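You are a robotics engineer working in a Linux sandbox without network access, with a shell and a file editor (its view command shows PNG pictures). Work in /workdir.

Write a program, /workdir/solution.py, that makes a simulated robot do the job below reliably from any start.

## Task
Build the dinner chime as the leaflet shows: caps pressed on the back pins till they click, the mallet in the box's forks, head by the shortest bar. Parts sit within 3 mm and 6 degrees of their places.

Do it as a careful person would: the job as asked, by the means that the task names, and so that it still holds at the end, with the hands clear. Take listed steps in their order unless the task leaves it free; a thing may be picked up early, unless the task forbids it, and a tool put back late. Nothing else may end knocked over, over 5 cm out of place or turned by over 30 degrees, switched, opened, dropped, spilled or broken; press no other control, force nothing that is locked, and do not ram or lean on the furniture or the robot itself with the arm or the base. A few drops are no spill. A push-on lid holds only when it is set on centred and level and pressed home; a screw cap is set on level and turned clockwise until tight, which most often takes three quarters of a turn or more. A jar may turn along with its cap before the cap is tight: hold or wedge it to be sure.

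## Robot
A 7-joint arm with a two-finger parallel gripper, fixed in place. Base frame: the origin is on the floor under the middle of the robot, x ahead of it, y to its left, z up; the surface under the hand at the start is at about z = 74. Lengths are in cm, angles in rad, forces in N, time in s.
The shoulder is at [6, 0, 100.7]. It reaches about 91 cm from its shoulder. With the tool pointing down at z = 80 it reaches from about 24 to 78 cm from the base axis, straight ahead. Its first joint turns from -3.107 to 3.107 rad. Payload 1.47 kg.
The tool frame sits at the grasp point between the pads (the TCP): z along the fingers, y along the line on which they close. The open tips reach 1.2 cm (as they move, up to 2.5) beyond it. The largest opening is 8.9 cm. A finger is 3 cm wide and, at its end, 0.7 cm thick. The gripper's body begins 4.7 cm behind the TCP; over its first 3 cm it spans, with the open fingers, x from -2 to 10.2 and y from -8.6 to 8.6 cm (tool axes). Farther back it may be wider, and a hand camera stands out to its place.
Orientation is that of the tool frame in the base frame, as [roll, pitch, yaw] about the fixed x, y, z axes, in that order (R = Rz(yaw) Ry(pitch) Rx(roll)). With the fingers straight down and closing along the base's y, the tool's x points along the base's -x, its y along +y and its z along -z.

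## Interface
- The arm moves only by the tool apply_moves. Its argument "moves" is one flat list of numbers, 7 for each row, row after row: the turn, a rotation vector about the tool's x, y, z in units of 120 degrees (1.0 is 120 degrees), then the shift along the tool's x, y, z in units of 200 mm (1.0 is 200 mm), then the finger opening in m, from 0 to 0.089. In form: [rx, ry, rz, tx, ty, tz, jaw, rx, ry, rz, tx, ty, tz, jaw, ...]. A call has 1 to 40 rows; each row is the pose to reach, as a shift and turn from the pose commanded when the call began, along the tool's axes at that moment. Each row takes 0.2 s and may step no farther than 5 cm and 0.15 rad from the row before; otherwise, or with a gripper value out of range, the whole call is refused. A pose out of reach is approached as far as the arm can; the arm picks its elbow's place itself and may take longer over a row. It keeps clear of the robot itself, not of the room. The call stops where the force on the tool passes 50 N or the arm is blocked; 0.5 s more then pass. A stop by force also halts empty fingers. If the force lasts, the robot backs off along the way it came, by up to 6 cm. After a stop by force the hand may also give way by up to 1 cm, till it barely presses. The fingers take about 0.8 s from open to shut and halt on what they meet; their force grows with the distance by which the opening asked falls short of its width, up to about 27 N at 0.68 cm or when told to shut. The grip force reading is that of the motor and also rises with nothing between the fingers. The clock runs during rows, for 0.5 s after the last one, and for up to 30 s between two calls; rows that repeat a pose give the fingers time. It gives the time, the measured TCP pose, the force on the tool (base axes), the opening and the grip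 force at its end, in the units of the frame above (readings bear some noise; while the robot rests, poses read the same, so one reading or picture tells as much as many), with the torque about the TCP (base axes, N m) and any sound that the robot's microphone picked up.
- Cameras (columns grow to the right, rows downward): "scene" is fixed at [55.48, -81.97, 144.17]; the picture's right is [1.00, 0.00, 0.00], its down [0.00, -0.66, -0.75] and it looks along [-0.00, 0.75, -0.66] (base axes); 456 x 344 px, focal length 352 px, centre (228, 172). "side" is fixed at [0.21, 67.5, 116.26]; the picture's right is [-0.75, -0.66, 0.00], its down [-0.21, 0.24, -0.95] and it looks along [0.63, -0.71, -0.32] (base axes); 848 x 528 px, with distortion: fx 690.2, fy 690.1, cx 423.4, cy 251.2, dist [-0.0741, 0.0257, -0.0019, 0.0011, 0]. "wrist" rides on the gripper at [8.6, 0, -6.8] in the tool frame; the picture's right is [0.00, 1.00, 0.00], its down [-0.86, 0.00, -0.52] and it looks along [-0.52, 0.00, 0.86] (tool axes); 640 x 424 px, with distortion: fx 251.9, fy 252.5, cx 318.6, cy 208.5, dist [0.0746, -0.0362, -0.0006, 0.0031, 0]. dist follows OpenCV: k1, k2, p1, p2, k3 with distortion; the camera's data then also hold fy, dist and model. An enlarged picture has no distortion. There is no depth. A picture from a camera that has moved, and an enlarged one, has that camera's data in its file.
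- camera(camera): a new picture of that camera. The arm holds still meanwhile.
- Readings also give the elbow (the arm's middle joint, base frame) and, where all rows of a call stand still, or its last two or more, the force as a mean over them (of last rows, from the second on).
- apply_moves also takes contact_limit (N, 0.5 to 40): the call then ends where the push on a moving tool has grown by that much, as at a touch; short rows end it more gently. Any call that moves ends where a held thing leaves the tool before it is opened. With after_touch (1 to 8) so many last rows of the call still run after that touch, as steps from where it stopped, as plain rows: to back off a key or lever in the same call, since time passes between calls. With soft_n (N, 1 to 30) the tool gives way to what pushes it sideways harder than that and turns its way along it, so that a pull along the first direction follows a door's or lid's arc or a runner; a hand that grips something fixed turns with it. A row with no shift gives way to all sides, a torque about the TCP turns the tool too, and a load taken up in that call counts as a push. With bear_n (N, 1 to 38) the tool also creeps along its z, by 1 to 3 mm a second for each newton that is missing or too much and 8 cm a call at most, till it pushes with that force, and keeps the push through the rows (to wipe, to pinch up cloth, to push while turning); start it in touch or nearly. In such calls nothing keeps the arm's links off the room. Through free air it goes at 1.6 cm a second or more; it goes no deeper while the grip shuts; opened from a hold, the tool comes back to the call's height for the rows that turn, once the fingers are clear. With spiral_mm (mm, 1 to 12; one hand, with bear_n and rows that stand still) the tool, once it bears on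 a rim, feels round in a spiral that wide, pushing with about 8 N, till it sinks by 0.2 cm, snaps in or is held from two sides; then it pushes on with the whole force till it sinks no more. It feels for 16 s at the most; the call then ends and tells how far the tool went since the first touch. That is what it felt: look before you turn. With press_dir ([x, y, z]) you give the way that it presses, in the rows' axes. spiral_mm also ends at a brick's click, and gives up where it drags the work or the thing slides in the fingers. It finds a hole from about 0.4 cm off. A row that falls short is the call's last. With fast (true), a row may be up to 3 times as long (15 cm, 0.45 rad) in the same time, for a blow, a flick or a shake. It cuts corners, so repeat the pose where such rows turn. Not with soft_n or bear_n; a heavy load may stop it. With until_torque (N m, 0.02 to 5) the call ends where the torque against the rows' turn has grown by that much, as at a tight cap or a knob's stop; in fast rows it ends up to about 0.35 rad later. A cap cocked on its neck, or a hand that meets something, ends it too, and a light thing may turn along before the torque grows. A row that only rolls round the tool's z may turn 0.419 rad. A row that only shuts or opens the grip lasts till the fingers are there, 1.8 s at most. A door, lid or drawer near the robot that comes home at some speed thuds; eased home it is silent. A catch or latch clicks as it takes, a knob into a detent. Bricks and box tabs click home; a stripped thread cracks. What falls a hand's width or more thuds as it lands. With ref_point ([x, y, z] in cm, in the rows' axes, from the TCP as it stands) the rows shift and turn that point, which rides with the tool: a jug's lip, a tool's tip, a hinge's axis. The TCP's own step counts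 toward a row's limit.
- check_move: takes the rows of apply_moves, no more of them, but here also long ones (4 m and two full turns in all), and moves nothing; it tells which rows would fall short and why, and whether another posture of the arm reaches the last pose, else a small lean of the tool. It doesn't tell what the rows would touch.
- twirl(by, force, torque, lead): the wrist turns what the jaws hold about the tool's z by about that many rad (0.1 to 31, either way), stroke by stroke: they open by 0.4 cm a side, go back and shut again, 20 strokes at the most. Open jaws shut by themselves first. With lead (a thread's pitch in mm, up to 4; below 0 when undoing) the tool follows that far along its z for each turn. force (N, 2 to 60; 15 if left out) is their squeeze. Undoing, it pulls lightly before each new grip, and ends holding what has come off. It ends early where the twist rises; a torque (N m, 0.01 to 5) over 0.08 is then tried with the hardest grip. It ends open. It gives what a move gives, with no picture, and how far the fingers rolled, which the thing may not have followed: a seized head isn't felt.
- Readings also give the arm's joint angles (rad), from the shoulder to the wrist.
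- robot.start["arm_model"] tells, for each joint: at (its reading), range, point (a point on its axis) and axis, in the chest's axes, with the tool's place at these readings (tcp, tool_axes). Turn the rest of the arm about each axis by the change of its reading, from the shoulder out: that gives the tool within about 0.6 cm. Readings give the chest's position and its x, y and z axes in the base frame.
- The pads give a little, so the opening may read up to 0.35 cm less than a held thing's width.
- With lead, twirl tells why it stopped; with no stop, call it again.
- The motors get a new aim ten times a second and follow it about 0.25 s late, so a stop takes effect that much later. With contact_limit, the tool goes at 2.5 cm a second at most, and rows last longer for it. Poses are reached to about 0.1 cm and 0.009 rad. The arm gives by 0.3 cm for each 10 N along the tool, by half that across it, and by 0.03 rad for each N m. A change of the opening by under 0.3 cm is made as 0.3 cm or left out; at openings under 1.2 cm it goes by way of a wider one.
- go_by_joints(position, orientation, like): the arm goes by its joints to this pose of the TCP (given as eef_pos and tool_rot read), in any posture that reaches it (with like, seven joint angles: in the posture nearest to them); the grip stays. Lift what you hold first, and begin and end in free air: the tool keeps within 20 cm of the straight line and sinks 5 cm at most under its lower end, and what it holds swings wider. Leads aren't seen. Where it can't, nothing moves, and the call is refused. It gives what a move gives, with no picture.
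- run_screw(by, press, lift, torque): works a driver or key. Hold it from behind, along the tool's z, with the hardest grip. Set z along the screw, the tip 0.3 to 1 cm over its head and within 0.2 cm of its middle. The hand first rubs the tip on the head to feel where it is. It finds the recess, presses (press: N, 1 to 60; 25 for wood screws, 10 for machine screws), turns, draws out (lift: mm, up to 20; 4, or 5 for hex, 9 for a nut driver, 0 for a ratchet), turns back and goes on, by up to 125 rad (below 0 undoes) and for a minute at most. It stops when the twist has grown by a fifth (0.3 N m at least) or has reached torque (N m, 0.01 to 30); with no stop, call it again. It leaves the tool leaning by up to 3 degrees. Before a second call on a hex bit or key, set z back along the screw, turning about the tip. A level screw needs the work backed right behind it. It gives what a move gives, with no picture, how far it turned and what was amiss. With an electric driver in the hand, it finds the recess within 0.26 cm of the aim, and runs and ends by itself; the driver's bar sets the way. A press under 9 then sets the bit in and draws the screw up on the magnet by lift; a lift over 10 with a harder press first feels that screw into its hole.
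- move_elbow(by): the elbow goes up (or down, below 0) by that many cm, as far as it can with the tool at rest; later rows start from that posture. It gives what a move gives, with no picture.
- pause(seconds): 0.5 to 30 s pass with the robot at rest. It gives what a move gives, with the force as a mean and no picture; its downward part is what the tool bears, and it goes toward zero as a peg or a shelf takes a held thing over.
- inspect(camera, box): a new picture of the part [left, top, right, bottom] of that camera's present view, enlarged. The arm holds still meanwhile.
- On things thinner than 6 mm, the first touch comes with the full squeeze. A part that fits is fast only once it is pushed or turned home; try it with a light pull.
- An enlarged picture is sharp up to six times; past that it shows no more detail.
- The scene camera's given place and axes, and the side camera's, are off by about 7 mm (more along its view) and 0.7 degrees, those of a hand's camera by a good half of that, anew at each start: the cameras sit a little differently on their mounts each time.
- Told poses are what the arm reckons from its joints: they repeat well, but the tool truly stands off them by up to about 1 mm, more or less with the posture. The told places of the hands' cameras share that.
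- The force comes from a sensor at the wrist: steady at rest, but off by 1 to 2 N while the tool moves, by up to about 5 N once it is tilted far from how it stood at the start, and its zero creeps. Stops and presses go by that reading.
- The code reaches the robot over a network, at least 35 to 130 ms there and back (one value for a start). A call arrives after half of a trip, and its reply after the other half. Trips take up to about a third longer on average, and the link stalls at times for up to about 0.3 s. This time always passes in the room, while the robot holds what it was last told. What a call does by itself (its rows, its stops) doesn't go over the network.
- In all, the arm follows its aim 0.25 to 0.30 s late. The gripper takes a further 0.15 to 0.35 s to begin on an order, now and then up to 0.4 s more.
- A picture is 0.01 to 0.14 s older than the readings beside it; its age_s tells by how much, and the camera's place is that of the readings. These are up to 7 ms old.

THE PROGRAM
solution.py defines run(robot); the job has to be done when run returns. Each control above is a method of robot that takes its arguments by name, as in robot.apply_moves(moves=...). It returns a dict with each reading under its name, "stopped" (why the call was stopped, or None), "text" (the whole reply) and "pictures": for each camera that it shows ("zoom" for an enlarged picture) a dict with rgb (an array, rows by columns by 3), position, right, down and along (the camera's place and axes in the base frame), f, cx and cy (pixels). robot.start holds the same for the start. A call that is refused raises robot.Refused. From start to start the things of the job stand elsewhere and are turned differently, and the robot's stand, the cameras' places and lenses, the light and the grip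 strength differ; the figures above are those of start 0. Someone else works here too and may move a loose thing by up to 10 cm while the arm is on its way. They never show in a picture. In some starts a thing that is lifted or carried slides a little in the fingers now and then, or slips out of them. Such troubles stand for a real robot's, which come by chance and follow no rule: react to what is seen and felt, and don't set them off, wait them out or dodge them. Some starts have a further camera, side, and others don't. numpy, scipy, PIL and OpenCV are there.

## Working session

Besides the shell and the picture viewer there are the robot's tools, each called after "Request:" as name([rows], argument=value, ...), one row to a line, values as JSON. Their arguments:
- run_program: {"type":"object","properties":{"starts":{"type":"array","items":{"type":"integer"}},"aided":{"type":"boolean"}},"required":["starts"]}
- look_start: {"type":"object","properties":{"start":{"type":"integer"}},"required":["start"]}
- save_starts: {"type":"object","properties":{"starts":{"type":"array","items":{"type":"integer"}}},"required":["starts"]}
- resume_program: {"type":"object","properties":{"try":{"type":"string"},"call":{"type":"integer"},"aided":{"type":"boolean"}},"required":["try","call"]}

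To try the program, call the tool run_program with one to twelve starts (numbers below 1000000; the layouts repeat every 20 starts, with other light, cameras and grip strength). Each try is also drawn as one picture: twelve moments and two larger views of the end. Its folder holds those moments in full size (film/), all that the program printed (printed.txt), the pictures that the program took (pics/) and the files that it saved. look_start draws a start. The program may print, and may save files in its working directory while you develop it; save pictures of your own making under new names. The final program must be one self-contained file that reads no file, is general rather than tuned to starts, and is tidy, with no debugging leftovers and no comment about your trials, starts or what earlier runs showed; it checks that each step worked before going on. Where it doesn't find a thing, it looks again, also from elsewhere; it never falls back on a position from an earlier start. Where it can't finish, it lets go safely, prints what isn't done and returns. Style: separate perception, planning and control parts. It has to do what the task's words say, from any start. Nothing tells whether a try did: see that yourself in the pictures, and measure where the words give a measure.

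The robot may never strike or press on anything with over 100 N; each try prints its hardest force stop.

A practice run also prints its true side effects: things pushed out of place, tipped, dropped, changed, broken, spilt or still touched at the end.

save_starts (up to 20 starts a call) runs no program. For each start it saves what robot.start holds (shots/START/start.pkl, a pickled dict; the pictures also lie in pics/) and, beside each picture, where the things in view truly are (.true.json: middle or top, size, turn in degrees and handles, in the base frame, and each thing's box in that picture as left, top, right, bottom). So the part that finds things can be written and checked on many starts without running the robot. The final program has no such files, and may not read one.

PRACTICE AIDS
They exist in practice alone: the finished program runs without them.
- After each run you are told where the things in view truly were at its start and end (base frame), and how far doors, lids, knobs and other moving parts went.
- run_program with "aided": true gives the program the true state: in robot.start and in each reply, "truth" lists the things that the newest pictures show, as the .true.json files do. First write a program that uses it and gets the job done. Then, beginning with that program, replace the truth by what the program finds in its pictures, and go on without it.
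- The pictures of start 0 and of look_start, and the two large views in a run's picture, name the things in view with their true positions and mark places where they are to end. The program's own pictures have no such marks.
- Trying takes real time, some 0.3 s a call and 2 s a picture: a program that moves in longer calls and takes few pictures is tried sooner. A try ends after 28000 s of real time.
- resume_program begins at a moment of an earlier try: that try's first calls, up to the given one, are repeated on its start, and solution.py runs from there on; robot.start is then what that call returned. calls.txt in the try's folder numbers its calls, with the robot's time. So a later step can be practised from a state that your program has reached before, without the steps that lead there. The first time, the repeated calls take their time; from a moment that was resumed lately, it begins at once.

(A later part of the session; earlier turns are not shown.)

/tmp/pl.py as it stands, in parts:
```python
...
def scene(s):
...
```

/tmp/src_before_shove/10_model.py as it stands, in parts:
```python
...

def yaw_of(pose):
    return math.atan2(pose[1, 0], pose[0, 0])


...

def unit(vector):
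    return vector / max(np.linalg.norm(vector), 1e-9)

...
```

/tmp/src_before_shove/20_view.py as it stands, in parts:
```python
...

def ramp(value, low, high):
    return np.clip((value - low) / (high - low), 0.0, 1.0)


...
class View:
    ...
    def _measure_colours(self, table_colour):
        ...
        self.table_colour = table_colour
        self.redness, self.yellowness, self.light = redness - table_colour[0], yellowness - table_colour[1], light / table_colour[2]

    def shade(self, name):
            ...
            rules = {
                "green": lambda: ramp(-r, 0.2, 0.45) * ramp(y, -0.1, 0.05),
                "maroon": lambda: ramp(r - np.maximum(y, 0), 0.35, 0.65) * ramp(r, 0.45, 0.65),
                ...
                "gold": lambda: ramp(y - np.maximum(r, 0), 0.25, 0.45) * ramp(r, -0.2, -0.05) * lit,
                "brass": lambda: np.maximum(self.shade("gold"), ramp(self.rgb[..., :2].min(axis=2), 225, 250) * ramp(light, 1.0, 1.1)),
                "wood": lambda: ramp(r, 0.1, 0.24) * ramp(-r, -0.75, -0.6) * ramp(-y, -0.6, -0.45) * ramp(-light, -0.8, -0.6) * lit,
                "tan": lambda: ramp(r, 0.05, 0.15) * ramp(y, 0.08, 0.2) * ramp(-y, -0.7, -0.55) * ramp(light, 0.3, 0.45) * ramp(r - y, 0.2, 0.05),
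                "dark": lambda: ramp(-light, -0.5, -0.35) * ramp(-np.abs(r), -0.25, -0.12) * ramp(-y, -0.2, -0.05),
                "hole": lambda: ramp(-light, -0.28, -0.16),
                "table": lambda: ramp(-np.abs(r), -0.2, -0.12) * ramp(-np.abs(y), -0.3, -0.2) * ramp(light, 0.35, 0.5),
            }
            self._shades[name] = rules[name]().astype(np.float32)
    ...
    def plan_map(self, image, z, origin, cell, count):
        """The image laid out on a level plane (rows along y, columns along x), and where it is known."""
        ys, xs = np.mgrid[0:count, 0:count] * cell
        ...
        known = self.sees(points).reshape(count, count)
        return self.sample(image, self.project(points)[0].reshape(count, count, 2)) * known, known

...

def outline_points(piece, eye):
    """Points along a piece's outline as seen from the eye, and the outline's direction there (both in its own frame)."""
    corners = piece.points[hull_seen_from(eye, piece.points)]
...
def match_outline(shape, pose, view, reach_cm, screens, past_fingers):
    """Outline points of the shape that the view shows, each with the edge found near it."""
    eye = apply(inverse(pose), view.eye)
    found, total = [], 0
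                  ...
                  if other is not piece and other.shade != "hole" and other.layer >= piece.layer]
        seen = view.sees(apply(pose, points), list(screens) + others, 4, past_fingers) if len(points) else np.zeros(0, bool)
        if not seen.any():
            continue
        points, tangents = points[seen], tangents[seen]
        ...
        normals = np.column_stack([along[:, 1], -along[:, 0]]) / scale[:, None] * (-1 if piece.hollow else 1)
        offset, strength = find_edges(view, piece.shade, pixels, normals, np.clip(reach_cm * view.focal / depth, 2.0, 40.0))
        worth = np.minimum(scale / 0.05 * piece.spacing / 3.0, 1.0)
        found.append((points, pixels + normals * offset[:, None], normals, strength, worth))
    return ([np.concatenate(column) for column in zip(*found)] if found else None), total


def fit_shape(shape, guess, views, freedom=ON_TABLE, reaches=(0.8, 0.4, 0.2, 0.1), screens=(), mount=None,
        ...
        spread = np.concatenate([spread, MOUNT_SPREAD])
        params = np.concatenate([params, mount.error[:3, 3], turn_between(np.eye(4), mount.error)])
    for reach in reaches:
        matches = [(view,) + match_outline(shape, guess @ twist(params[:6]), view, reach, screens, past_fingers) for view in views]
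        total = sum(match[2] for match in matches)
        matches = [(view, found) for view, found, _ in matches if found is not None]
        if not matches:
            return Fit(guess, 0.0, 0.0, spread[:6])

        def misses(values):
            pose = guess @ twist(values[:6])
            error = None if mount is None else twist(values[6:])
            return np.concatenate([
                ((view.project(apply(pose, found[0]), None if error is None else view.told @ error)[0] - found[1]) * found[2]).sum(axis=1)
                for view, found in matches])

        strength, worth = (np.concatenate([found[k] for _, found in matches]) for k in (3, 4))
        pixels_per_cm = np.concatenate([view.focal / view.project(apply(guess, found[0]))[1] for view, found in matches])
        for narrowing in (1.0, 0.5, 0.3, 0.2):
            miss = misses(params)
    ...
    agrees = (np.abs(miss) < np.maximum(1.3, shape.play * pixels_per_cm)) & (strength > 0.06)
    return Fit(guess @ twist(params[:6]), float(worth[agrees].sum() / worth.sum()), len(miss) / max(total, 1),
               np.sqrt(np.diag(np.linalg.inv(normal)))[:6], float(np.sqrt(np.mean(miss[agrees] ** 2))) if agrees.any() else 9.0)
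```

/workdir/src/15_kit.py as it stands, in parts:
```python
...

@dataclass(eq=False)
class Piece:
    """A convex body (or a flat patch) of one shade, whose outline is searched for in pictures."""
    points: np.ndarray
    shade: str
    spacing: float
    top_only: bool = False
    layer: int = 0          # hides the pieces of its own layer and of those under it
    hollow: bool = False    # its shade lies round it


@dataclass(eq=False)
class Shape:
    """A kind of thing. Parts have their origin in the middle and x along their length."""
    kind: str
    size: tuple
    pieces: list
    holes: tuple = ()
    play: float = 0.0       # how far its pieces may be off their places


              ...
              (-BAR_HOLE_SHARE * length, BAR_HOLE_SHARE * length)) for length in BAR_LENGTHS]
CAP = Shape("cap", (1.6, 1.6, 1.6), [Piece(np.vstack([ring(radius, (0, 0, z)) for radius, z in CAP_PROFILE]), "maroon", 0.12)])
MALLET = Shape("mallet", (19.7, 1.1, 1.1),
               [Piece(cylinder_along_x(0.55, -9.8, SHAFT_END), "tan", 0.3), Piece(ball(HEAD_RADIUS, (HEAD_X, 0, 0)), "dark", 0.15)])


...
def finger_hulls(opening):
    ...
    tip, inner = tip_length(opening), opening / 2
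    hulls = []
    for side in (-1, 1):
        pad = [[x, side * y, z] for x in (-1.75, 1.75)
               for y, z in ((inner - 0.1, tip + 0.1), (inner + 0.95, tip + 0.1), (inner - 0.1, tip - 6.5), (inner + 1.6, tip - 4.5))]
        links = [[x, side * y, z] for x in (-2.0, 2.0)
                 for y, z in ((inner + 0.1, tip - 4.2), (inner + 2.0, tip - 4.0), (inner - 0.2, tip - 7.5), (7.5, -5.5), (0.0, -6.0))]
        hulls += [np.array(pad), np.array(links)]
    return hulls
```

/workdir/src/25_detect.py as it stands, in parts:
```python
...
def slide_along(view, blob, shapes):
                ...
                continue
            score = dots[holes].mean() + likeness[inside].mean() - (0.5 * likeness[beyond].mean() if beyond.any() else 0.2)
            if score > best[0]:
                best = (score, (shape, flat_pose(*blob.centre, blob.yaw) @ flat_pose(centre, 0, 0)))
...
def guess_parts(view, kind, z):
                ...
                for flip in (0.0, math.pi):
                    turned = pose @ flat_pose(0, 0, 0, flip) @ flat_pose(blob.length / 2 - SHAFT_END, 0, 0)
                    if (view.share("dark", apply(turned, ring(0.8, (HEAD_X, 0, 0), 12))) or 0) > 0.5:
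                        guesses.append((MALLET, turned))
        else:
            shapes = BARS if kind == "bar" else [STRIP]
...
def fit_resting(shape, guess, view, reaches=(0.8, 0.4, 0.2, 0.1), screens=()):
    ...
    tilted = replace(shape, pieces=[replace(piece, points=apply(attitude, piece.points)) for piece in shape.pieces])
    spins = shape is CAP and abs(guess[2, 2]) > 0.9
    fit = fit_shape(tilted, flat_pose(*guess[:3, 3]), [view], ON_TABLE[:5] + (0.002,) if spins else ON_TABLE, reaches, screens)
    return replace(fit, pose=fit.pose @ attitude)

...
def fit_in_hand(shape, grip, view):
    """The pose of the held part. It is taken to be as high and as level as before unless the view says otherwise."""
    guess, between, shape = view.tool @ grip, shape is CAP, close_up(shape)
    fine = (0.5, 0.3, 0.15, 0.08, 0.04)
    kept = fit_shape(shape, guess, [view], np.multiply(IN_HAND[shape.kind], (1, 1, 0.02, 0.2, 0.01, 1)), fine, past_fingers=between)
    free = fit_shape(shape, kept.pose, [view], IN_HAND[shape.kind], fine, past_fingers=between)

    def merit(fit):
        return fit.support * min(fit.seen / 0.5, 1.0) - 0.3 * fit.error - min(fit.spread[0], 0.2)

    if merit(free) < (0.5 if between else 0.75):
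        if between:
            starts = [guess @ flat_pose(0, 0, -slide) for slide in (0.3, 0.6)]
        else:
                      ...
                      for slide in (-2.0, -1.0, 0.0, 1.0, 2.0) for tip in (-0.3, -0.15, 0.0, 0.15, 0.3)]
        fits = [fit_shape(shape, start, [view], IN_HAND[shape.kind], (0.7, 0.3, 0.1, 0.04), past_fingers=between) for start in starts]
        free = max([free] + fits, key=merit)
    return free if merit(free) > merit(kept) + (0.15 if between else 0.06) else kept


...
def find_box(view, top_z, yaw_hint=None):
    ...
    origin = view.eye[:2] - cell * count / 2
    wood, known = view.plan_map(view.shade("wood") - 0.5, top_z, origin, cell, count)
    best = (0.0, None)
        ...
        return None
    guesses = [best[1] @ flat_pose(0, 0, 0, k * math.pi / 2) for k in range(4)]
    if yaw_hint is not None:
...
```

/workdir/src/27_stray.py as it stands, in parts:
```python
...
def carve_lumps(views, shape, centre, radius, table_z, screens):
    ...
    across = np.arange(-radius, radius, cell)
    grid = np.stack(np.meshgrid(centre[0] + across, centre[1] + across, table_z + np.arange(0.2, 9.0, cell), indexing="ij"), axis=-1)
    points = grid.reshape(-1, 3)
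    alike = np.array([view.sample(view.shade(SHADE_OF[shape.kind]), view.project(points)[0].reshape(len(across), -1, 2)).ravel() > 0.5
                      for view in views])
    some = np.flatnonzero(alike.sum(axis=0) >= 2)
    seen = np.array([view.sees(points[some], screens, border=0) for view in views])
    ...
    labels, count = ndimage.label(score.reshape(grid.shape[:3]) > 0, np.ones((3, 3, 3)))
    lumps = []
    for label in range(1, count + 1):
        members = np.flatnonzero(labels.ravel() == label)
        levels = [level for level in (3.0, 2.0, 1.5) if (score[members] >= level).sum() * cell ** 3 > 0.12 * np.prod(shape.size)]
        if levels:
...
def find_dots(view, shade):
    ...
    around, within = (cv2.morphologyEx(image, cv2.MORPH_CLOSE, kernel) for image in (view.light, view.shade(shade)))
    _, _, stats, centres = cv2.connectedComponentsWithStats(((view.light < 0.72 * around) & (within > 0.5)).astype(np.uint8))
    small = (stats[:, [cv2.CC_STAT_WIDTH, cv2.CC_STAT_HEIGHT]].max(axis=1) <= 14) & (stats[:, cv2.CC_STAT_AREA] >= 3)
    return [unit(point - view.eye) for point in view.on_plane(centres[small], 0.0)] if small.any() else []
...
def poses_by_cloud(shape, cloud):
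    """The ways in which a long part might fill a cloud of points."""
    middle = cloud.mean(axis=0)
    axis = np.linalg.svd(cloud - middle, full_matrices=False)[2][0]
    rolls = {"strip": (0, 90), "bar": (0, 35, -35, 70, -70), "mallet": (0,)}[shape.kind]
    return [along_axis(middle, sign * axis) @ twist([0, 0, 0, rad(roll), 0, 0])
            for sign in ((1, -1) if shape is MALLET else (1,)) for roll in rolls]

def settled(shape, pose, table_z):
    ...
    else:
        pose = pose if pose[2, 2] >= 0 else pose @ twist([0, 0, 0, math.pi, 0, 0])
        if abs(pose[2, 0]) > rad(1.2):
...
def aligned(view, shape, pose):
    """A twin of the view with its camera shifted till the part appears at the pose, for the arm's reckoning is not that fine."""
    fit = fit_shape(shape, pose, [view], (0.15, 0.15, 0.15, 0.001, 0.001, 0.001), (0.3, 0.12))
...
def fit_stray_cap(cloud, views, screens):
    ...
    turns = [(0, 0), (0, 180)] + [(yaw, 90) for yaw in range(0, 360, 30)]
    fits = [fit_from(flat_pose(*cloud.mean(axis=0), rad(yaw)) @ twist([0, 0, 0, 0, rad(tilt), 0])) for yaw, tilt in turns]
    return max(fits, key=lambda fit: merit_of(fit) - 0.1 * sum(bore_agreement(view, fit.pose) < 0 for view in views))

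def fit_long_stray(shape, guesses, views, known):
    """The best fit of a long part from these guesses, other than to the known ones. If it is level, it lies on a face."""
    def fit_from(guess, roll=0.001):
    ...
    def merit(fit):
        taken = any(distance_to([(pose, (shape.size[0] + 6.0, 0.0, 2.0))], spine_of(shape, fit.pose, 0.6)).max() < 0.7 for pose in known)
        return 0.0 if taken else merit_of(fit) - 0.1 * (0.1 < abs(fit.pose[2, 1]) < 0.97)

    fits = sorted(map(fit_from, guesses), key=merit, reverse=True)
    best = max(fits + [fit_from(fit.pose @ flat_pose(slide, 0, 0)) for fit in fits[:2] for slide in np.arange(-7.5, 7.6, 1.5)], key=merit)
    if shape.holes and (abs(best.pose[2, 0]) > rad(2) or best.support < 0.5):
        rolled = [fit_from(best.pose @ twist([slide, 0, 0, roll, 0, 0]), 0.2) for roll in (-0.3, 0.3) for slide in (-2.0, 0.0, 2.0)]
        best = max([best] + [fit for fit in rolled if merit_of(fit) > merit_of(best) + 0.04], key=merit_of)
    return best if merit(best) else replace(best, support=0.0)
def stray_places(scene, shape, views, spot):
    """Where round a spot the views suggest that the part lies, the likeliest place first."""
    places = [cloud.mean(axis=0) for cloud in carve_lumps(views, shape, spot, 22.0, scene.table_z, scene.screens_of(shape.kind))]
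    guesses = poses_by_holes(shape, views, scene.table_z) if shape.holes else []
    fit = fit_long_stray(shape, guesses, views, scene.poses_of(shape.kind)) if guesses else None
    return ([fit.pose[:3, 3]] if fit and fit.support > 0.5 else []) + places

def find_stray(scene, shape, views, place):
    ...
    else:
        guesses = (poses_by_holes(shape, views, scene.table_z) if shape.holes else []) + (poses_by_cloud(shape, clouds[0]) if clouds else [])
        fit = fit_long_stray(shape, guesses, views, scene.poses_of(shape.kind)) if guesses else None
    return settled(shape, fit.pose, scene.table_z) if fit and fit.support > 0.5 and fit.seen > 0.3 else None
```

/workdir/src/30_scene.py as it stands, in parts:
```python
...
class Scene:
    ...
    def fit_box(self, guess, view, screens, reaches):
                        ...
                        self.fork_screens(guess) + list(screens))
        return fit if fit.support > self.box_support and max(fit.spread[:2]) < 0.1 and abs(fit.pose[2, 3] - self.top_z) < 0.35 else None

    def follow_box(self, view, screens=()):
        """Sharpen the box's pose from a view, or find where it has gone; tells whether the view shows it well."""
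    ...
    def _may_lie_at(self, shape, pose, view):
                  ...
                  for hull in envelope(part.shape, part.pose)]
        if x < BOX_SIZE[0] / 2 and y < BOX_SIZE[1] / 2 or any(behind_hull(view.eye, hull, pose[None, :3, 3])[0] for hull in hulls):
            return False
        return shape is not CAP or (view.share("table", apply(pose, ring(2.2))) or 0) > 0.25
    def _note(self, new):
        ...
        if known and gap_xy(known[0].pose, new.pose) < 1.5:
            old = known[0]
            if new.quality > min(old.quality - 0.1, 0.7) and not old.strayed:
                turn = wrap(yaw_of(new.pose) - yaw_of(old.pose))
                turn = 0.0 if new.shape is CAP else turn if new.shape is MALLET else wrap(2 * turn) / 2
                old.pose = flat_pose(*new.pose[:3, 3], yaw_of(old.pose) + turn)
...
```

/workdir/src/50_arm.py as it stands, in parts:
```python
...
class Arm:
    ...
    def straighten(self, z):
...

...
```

```bash
cd /workdir && rm -rf /tmp/src_old && cp -r src /tmp/src_old && cat > /tmp/ed.py <<'EOF'
import sys; sys.path.insert(0,'tools')
from sub import sub, between
sub('src/10_model.py',
('''def yaw_of(pose):''', '''def turned(pose, angle):
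    """The pose, turned about its own z."""
    return pose @ twist([0, 0, 0, 0, 0, angle])


def rolled(pose, angle):
    """The pose, turned about its own x."""
    return pose @ twist([0, 0, 0, angle, 0, 0])


def yaw_of(pose):'''),
('''def unit(vector):''', '''def angle_between(a, b):
    return float(np.linalg.norm(turn_between(a, b)))


def is_near(a, b, distance, angle):
    return np.linalg.norm(a[:3, 3] - b[:3, 3]) <= distance and angle_between(a, b) <= angle


def unit(vector):'''))

sub('src/15_kit.py',
('''CAP = Shape("cap", (1.6, 1.6, 1.6), [Piece(np.vstack([ring(radius, (0, 0, z)) for radius, z in CAP_PROFILE]), "maroon", 0.12)])
''', '''CAP = Shape("cap", (1.6, 1.6, 1.6),
            [Piece(np.vstack([ring(radius, (0, 0, z)) for radius, z in CAP_PROFILE]), "maroon", 0.12)])
'''),
('''"tan", 0.3), Piece(ball(''', '''"tan", 0.3),
                Piece(ball('''),
('''    hulls = []
    for side in (-1, 1):
        pad = [[x, side * y, z] for x in (-1.75, 1.75)
               for y, z in ((inner - 0.1, tip + 0.1), (inner + 0.95, tip + 0.1), (inner - 0.1, tip - 6.5), (inner + 1.6, tip - 4.5))]
        links = [[x, side * y, z] for x in (-2.0, 2.0)
                 for y, z in ((inner + 0.1, tip - 4.2), (inner + 2.0, tip - 4.0), (inner - 0.2, tip - 7.5), (7.5, -5.5), (0.0, -6.0))]
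        hulls += [np.array(pad), np.array(links)]
    return hulls
''', '''    pad = [(inner - 0.1, tip + 0.1), (inner + 0.95, tip + 0.1), (inner - 0.1, tip - 6.5), (inner + 1.6, tip - 4.5)]
    links = [(inner + 0.1, tip - 4.2), (inner + 2.0, tip - 4.0), (inner - 0.2, tip - 7.5), (7.5, -5.5), (0.0, -6.0)]
    return [np.array([[x, side * y, z] for x in (-half_width, half_width) for y, z in profile])
            for side in (-1, 1) for profile, half_width in ((pad, 1.75), (links, 2.0))]
'''))

sub('src/20_view.py',
('''def ramp(value, low, high):
    return np.clip((value - low) / (high - low), 0.0, 1.0)
''', '''def ramp(value, zero_at, one_at):
    return np.clip((value - zero_at) / (one_at - zero_at), 0.0, 1.0)
'''),
('''        self.redness, self.yellowness, self.light = redness - table_colour[0], yellowness - table_colour[1], light / table_colour[2]
''', '''        self.redness, self.yellowness = redness - table_colour[0], yellowness - table_colour[1]
        self.light = light / table_colour[2]
'''),
('''                "green": lambda: ramp(-r, 0.2, 0.45) * ramp(y, -0.1, 0.05),''', '''                "green": lambda: ramp(r, -0.2, -0.45) * ramp(y, -0.1, 0.05),'''),
('''                "brass": lambda: np.maximum(self.shade("gold"), ramp(self.rgb[..., :2].min(axis=2), 225, 250) * ramp(light, 1.0, 1.1)),
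                "wood": lambda: ramp(r, 0.1, 0.24) * ramp(-r, -0.75, -0.6) * ramp(-y, -0.6, -0.45) * ramp(-light, -0.8, -0.6) * lit,
                "tan": lambda: ramp(r, 0.05, 0.15) * ramp(y, 0.08, 0.2) * ramp(-y, -0.7, -0.55) * ramp(light, 0.3, 0.45) * ramp(r - y, 0.2, 0.05),
                "dark": lambda: ramp(-light, -0.5, -0.35) * ramp(-np.abs(r), -0.25, -0.12) * ramp(-y, -0.2, -0.05),
                "hole": lambda: ramp(-light, -0.28, -0.16),
                "table": lambda: ramp(-np.abs(r), -0.2, -0.12) * ramp(-np.abs(y), -0.3, -0.2) * ramp(light, 0.35, 0.5),
''', '''                "glare": lambda: ramp(self.rgb[..., :2].min(axis=2), 225, 250) * ramp(light, 1.0, 1.1),
                "brass": lambda: np.maximum(self.shade("gold"), self.shade("glare")),
                "wood": lambda: (ramp(r, 0.1, 0.24) * ramp(r, 0.75, 0.6) * ramp(y, 0.6, 0.45)
                                 * ramp(light, 0.8, 0.6) * lit),
                "tan": lambda: (ramp(r, 0.05, 0.15) * ramp(y, 0.08, 0.2) * ramp(y, 0.7, 0.55)
                                * ramp(light, 0.3, 0.45) * ramp(r - y, 0.2, 0.05)),
                "dark": lambda: ramp(light, 0.5, 0.35) * ramp(np.abs(r), 0.25, 0.12) * ramp(y, 0.2, 0.05),
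                "hole": lambda: ramp(light, 0.28, 0.16),
                "table": lambda: ramp(np.abs(r), 0.2, 0.12) * ramp(np.abs(y), 0.3, 0.2) * ramp(light, 0.35, 0.5),
'''),
('''    """Points along a piece's outline as seen from the eye, and the outline's direction there (both in its own frame)."""''',
 '''    """Points along a piece's outline as seen from the eye, and its direction there, both in the piece's frame."""'''),
('''    """Outline points of the shape that the view shows, each with the edge found near it."""
''', '''    """The outline points of the shape that the view shows (or None), and how many there are in all."""
'''),
('''        seen = view.sees(apply(pose, points), list(screens) + others, 4, past_fingers) if len(points) else np.zeros(0, bool)
        if not seen.any():
''', '''        seen = view.sees(apply(pose, points), list(screens) + others, past_fingers=past_fingers)
        if not seen.any():
'''),
('''        offset, strength = find_edges(view, piece.shade, pixels, normals, np.clip(reach_cm * view.focal / depth, 2.0, 40.0))
''', '''        reach = np.clip(reach_cm * view.focal / depth, 2.0, 40.0)
        offset, strength = find_edges(view, piece.shade, pixels, normals, reach)
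'''),
('''    return ([np.concatenate(column) for column in zip(*found)] if found else None), total
''', '''    return (Match(view, *map(np.concatenate, zip(*found))) if found else None), total
'''),
('''def outline_points(piece, eye):''', '''@dataclass
class Match:
    """Outline points of a shape, each with the edge that a view shows near it."""
    view: View
    points: np.ndarray
    edges: np.ndarray
    normals: np.ndarray
    strength: np.ndarray
    worth: np.ndarray       # less where the points crowd in the picture

    def misses(self, pose, mount_error=None):
        """How many pixels each point is off its edge."""
        camera = None if mount_error is None else self.view.told @ mount_error
        return ((self.view.project(apply(pose, self.points), camera)[0] - self.edges) * self.normals).sum(axis=1)

    def pixels_per_cm(self, pose):
        return self.view.focal / self.view.project(apply(pose, self.points))[1]


def outline_points(piece, eye):'''),
('''        matches = [(view,) + match_outline(shape, guess @ twist(params[:6]), view, reach, screens, past_fingers) for view in views]
        total = sum(match[2] for match in matches)
        matches = [(view, found) for view, found, _ in matches if found is not None]
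        if not matches:
            return Fit(guess, 0.0, 0.0, spread[:6])

        def misses(values):
            pose = guess @ twist(values[:6])
            error = None if mount is None else twist(values[6:])
            return np.concatenate([
                ((view.project(apply(pose, found[0]), None if error is None else view.told @ error)[0] - found[1]) * found[2]).sum(axis=1)
                for view, found in matches])

        strength, worth = (np.concatenate([found[k] for _, found in matches]) for k in (3, 4))
        pixels_per_cm = np.concatenate([view.focal / view.project(apply(guess, found[0]))[1] for view, found in matches])
''', '''        pose = guess @ twist(params[:6])
        matches, totals = zip(*(match_outline(shape, pose, view, reach, screens, past_fingers) for view in views))
        matches = list(filter(None, matches))
        if not matches:
            return Fit(guess, 0.0, 0.0, spread[:6])
        strength = np.concatenate([match.strength for match in matches])
        worth = np.concatenate([match.worth for match in matches])
        pixels_per_cm = np.concatenate([match.pixels_per_cm(guess) for match in matches])
'''),
('''        params = np.concatenate([params, mount.error[:3, 3], turn_between(np.eye(4), mount.error)])
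''', '''        params = np.concatenate([params, mount.error[:3, 3], turn_between(np.eye(4), mount.error)])

    def misses(values):
        moved, mount_error = guess @ twist(values[:6]), None if mount is None else twist(values[6:])
        return np.concatenate([match.misses(moved, mount_error) for match in matches])

'''),
('''    return Fit(guess @ twist(params[:6]), float(worth[agrees].sum() / worth.sum()), len(miss) / max(total, 1),
               np.sqrt(np.diag(np.linalg.inv(normal)))[:6], float(np.sqrt(np.mean(miss[agrees] ** 2))) if agrees.any() else 9.0)
''', '''    return Fit(guess @ twist(params[:6]), support=worth[agrees].sum() / worth.sum(), seen=len(miss) / sum(totals),
               spread=np.sqrt(np.diag(np.linalg.inv(normal)))[:6],
               error=np.sqrt(np.mean(miss[agrees] ** 2)) if agrees.any() else 9.0)
'''))

sub('src/25_detect.py',
('''            score = dots[holes].mean() + likeness[inside].mean() - (0.5 * likeness[beyond].mean() if beyond.any() else 0.2)
''', '''            overrun = likeness[beyond].mean() if beyond.any() else 0.4
            score = dots[holes].mean() + likeness[inside].mean() - 0.5 * overrun
'''),
('''                    turned = pose @ flat_pose(0, 0, 0, flip) @ flat_pose(blob.length / 2 - SHAFT_END, 0, 0)
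                    if (view.share("dark", apply(turned, ring(0.8, (HEAD_X, 0, 0), 12))) or 0) > 0.5:
                        guesses.append((MALLET, turned))
''', '''                    guess = turned(pose, flip) @ flat_pose(blob.length / 2 - SHAFT_END, 0, 0)
                    if (view.share("dark", apply(guess, ring(0.8, (HEAD_X, 0, 0), 12))) or 0) > 0.5:
                        guesses.append((MALLET, guess))
'''),
('''    spins = shape is CAP and abs(guess[2, 2]) > 0.9
    fit = fit_shape(tilted, flat_pose(*guess[:3, 3]), [view], ON_TABLE[:5] + (0.002,) if spins else ON_TABLE, reaches, screens)
''', '''    freedom = ON_TABLE[:5] + (0.002,) if shape is CAP and abs(guess[2, 2]) > 0.9 else ON_TABLE
    fit = fit_shape(tilted, flat_pose(*guess[:3, 3]), [view], freedom, reaches, screens)
'''),
('''    guess, between, shape = view.tool @ grip, shape is CAP, close_up(shape)
    fine = (0.5, 0.3, 0.15, 0.08, 0.04)
    kept = fit_shape(shape, guess, [view], np.multiply(IN_HAND[shape.kind], (1, 1, 0.02, 0.2, 0.01, 1)), fine, past_fingers=between)
    free = fit_shape(shape, kept.pose, [view], IN_HAND[shape.kind], fine, past_fingers=between)

    def merit(fit):
        return fit.support * min(fit.seen / 0.5, 1.0) - 0.3 * fit.error - min(fit.spread[0], 0.2)

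    if merit(free) < (0.5 if between else 0.75):
        if between:
''', '''    guess, model, is_cap = view.tool @ grip, close_up(shape), shape is CAP

    def fit_from(start, reaches=(0.5, 0.3, 0.15, 0.08, 0.04), share=1.0):
        return fit_shape(model, start, [view], np.multiply(IN_HAND[shape.kind], share), reaches, past_fingers=is_cap)

    def merit(fit):
        return fit.support * min(fit.seen / 0.5, 1.0) - 0.3 * fit.error - min(fit.spread[0], 0.2)

    kept = fit_from(guess, share=(1, 1, 0.02, 0.2, 0.01, 1))
    free = fit_from(kept.pose)
    if merit(free) < (0.5 if is_cap else 0.75):
        if is_cap:
'''),
('''        fits = [fit_shape(shape, start, [view], IN_HAND[shape.kind], (0.7, 0.3, 0.1, 0.04), past_fingers=between) for start in starts]
        free = max([free] + fits, key=merit)
    return free if merit(free) > merit(kept) + (0.15 if between else 0.06) else kept
''', '''        free = max([free] + [fit_from(start, (0.7, 0.3, 0.1, 0.04)) for start in starts], key=merit)
    return free if merit(free) > merit(kept) + (0.15 if is_cap else 0.06) else kept
'''),
('''    wood, known = view.plan_map(''', '''    wood = view.plan_map('''),
('''[best[1] @ flat_pose(0, 0, 0, k * math.pi / 2) for k in range(4)]''', '''[turned(best[1], k * math.pi / 2) for k in range(4)]'''),
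('''    return fit

''', '''    return fit
'''))
sub('src/20_view.py',
('''        """The image laid out on a level plane (rows along y, columns along x), and where it is known."""''',
 '''        """The image laid out on a level plane, with rows along y and columns along x; 0 where it is not seen."""'''),
(''' * known, known''', ''' * known'''))

sub('src/27_stray.py',
('''    grid = np.stack(np.meshgrid(centre[0] + across, centre[1] + across, table_z + np.arange(0.2, 9.0, cell), indexing="ij"), axis=-1)
    points = grid.reshape(-1, 3)
    alike = np.array([view.sample(view.shade(SHADE_OF[shape.kind]), view.project(points)[0].reshape(len(across), -1, 2)).ravel() > 0.5
                      for view in views])
''', '''    heights = table_z + np.arange(0.2, 9.0, cell)
    grid = np.stack(np.meshgrid(centre[0] + across, centre[1] + across, heights, indexing="ij"), axis=-1)
    points, shade = grid.reshape(-1, 3), SHADE_OF[shape.kind]
    alike = np.array([view.sample(view.shade(shade), view.project(points)[0].reshape(len(across), -1, 2)).ravel() > 0.5
                      for view in views])
'''),
('''    lumps = []
''', '''    lumps, least_cells = [], 0.12 * np.prod(shape.size) / cell ** 3
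'''),
('''(score[members] >= level).sum() * cell ** 3 > 0.12 * np.prod(shape.size)]''', '''(score[members] >= level).sum() > least_cells]'''),
('''    _, _, stats, centres = cv2.connectedComponentsWithStats(((view.light < 0.72 * around) & (within > 0.5)).astype(np.uint8))
''', '''    dark = (view.light < 0.72 * around) & (within > 0.5)
    _, _, stats, centres = cv2.connectedComponentsWithStats(dark.astype(np.uint8))
'''),
('''    return [along_axis(middle, sign * axis) @ twist([0, 0, 0, rad(roll), 0, 0])
''', '''    return [rolled(along_axis(middle, sign * axis), rad(roll))
'''),
('''pose @ twist([0, 0, 0, math.pi, 0, 0])''', '''rolled(pose, math.pi)'''),
('''    """A twin of the view with its camera shifted till the part appears at the pose, for the arm's reckoning is not that fine."""''',
 '''    """A twin of the view, with its camera shifted within the arm's own error till the part appears at the pose."""'''),
('''    fits = [fit_from(flat_pose(*cloud.mean(axis=0), rad(yaw)) @ twist([0, 0, 0, 0, rad(tilt), 0])) for yaw, tilt in turns]
''', '''    middle = cloud.mean(axis=0)
    fits = [fit_from(flat_pose(*middle, rad(yaw)) @ twist([0, 0, 0, 0, rad(tilt), 0])) for yaw, tilt in turns]
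'''),
('''    """The best fit of a long part from these guesses, other than to the known ones. If it is level, it lies on a face."""''',
 '''    """The best fit of a long part from these guesses, other than to the known ones. A level part lies on a face."""'''),
('''        taken = any(distance_to([(pose, (shape.size[0] + 6.0, 0.0, 2.0))], spine_of(shape, fit.pose, 0.6)).max() < 0.7 for pose in known)
        return 0.0 if taken else merit_of(fit) - 0.1 * (0.1 < abs(fit.pose[2, 1]) < 0.97)
''', '''        spine = spine_of(shape, fit.pose, 0.6)
        taken = any(distance_to([(pose, (shape.size[0] + 6.0, 0.0, 2.0))], spine).max() < 0.7 for pose in known)
        return 0.0 if taken else merit_of(fit) - 0.1 * (0.1 < abs(fit.pose[2, 1]) < 0.97)
'''),
('''    best = max(fits + [fit_from(fit.pose @ flat_pose(slide, 0, 0)) for fit in fits[:2] for slide in np.arange(-7.5, 7.6, 1.5)], key=merit)
''', '''    slid = [fit_from(fit.pose @ flat_pose(slide, 0, 0)) for fit in fits[:2] for slide in np.arange(-7.5, 7.6, 1.5)]
    best = max(fits + slid, key=merit)
'''),
('''        rolled = [fit_from(best.pose @ twist([slide, 0, 0, roll, 0, 0]), 0.2) for roll in (-0.3, 0.3) for slide in (-2.0, 0.0, 2.0)]
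        best = max([best] + [fit for fit in rolled if''', '''        canted = [fit_from(best.pose @ twist([slide, 0, 0, roll, 0, 0]), 0.2)
                  for roll in (-0.3, 0.3) for slide in (-2.0, 0.0, 2.0)]
        best = max([best] + [fit for fit in canted if'''),
('''    places = [cloud.mean(axis=0) for cloud in carve_lumps(views, shape, spot, 22.0, scene.table_z, scene.screens_of(shape.kind))]
''', '''    clouds = carve_lumps(views, shape, spot, 22.0, scene.table_z, scene.screens_of(shape.kind))
'''),
('''if fit and fit.support > 0.5 else []) + places''', '''if fit and fit.support > 0.5 else []) + [cloud.mean(axis=0) for cloud in clouds]'''),
('''        guesses = (poses_by_holes(shape, views, scene.table_z) if shape.holes else []) + (poses_by_cloud(shape, clouds[0]) if clouds else [])
''', '''        guesses = poses_by_holes(shape, views, scene.table_z) if shape.holes else []
        guesses += poses_by_cloud(shape, clouds[0]) if clouds else []
'''))

sub('src/30_scene.py',
('''        return fit if fit.support > self.box_support and max(fit.spread[:2]) < 0.1 and abs(fit.pose[2, 3] - self.top_z) < 0.35 else None
''', '''        sure = fit.support > self.box_support and max(fit.spread[:2]) < 0.1
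        return fit if sure and abs(fit.pose[2, 3] - self.top_z) < 0.35 else None
'''),
('''        if x < BOX_SIZE[0] / 2 and y < BOX_SIZE[1] / 2 or any(behind_hull(view.eye, hull, pose[None, :3, 3])[0] for hull in hulls):
''', '''        on_box = x < BOX_SIZE[0] / 2 and y < BOX_SIZE[1] / 2
        if on_box or any(behind_hull(view.eye, hull, pose[None, :3, 3])[0] for hull in hulls):
'''),
('''            if known[0].seen_in is not new.seen_in and gap_xy(known[0].pose, new.pose) < 12 and new.shape is not CAP \\
                    and (len(known) == 1 or distance_to([(known[0].pose, new.shape.size)], new.pose[None, :3, 3])[0] < 1.0):
                self.loose.remove(known[0])
''', '''            old = known[0]
            same = len(known) == 1 or distance_to([(old.pose, old.shape.size)], new.pose[None, :3, 3])[0] < 1.0
            if same and old.seen_in is not new.seen_in and gap_xy(old.pose, new.pose) < 12 and new.shape is not CAP:
                self.loose.remove(old)
'''),
('''            self.stands["rack"] = [(rack @ flat_pose(0, y, RACK_HEIGHT / 2), (23.0, 1.2, RACK_HEIGHT)) for y in (-4.0, 4.0)] \\
                + [(rack @ flat_pose(x, 0, 0.3), (1.2, 9.2, 0.6)) for x in (-10.6, 10.6)]
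''', '''            rails = [(rack @ flat_pose(0, y, RACK_HEIGHT / 2), (23.0, 1.2, RACK_HEIGHT)) for y in (-4.0, 4.0)]
            self.stands["rack"] = rails + [(rack @ flat_pose(x, 0, 0.3), (1.2, 9.2, 0.6)) for x in (-10.6, 10.6)]
'''),
('''                self.stands["holder"] = [(holder @ flat_pose(-0.3, 0, 0.25), (14.5, 3.6, 0.5))] \\
                    + [(holder @ flat_pose(x, 0, 1.6), (1.0, 2.3, 3.2)) for x in (-6.52, 5.98)]
''', '''                forks = [(holder @ flat_pose(x, 0, 1.6), (1.0, 2.3, 3.2)) for x in (-6.52, 5.98)]
                self.stands["holder"] = [(holder @ flat_pose(-0.3, 0, 0.25), (14.5, 3.6, 0.5))] + forks
'''))

sub('src/50_arm.py',
('''        """Rise to a height and go by the joints into the arm's usual posture, with the elbow up and the wrist bent down."""''',
 '''        """Rise to a height and go by the joints into the usual posture, with the elbow up and the wrist bent down."""'''),
('''            if last and np.linalg.norm(self.pose[:3, 3] - goal[:3, 3]) < 0.5 and np.linalg.norm(turn_between(self.pose, goal)) < 0.03:
''', '''            if last and is_near(self.pose, goal, 0.5, 0.03):
'''),
('''            self.slide(within_reach(shifted(self.pose, UP * (z - self.z)), max(LONGEST_STRETCH + 0.3, stretch(self.pose))), speed, rest=rest)
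''', '''            limit = max(LONGEST_STRETCH + 0.3, stretch(self.pose))
            self.slide(within_reach(shifted(self.pose, UP * (z - self.z)), limit), speed, rest=rest)
'''))
EOF
python /tmp/ed.py && ./build.sh final && grep -n '.\{121,\}' src/[1235]*.py | cut -c1-200
```

```text
2112 solution.py
```

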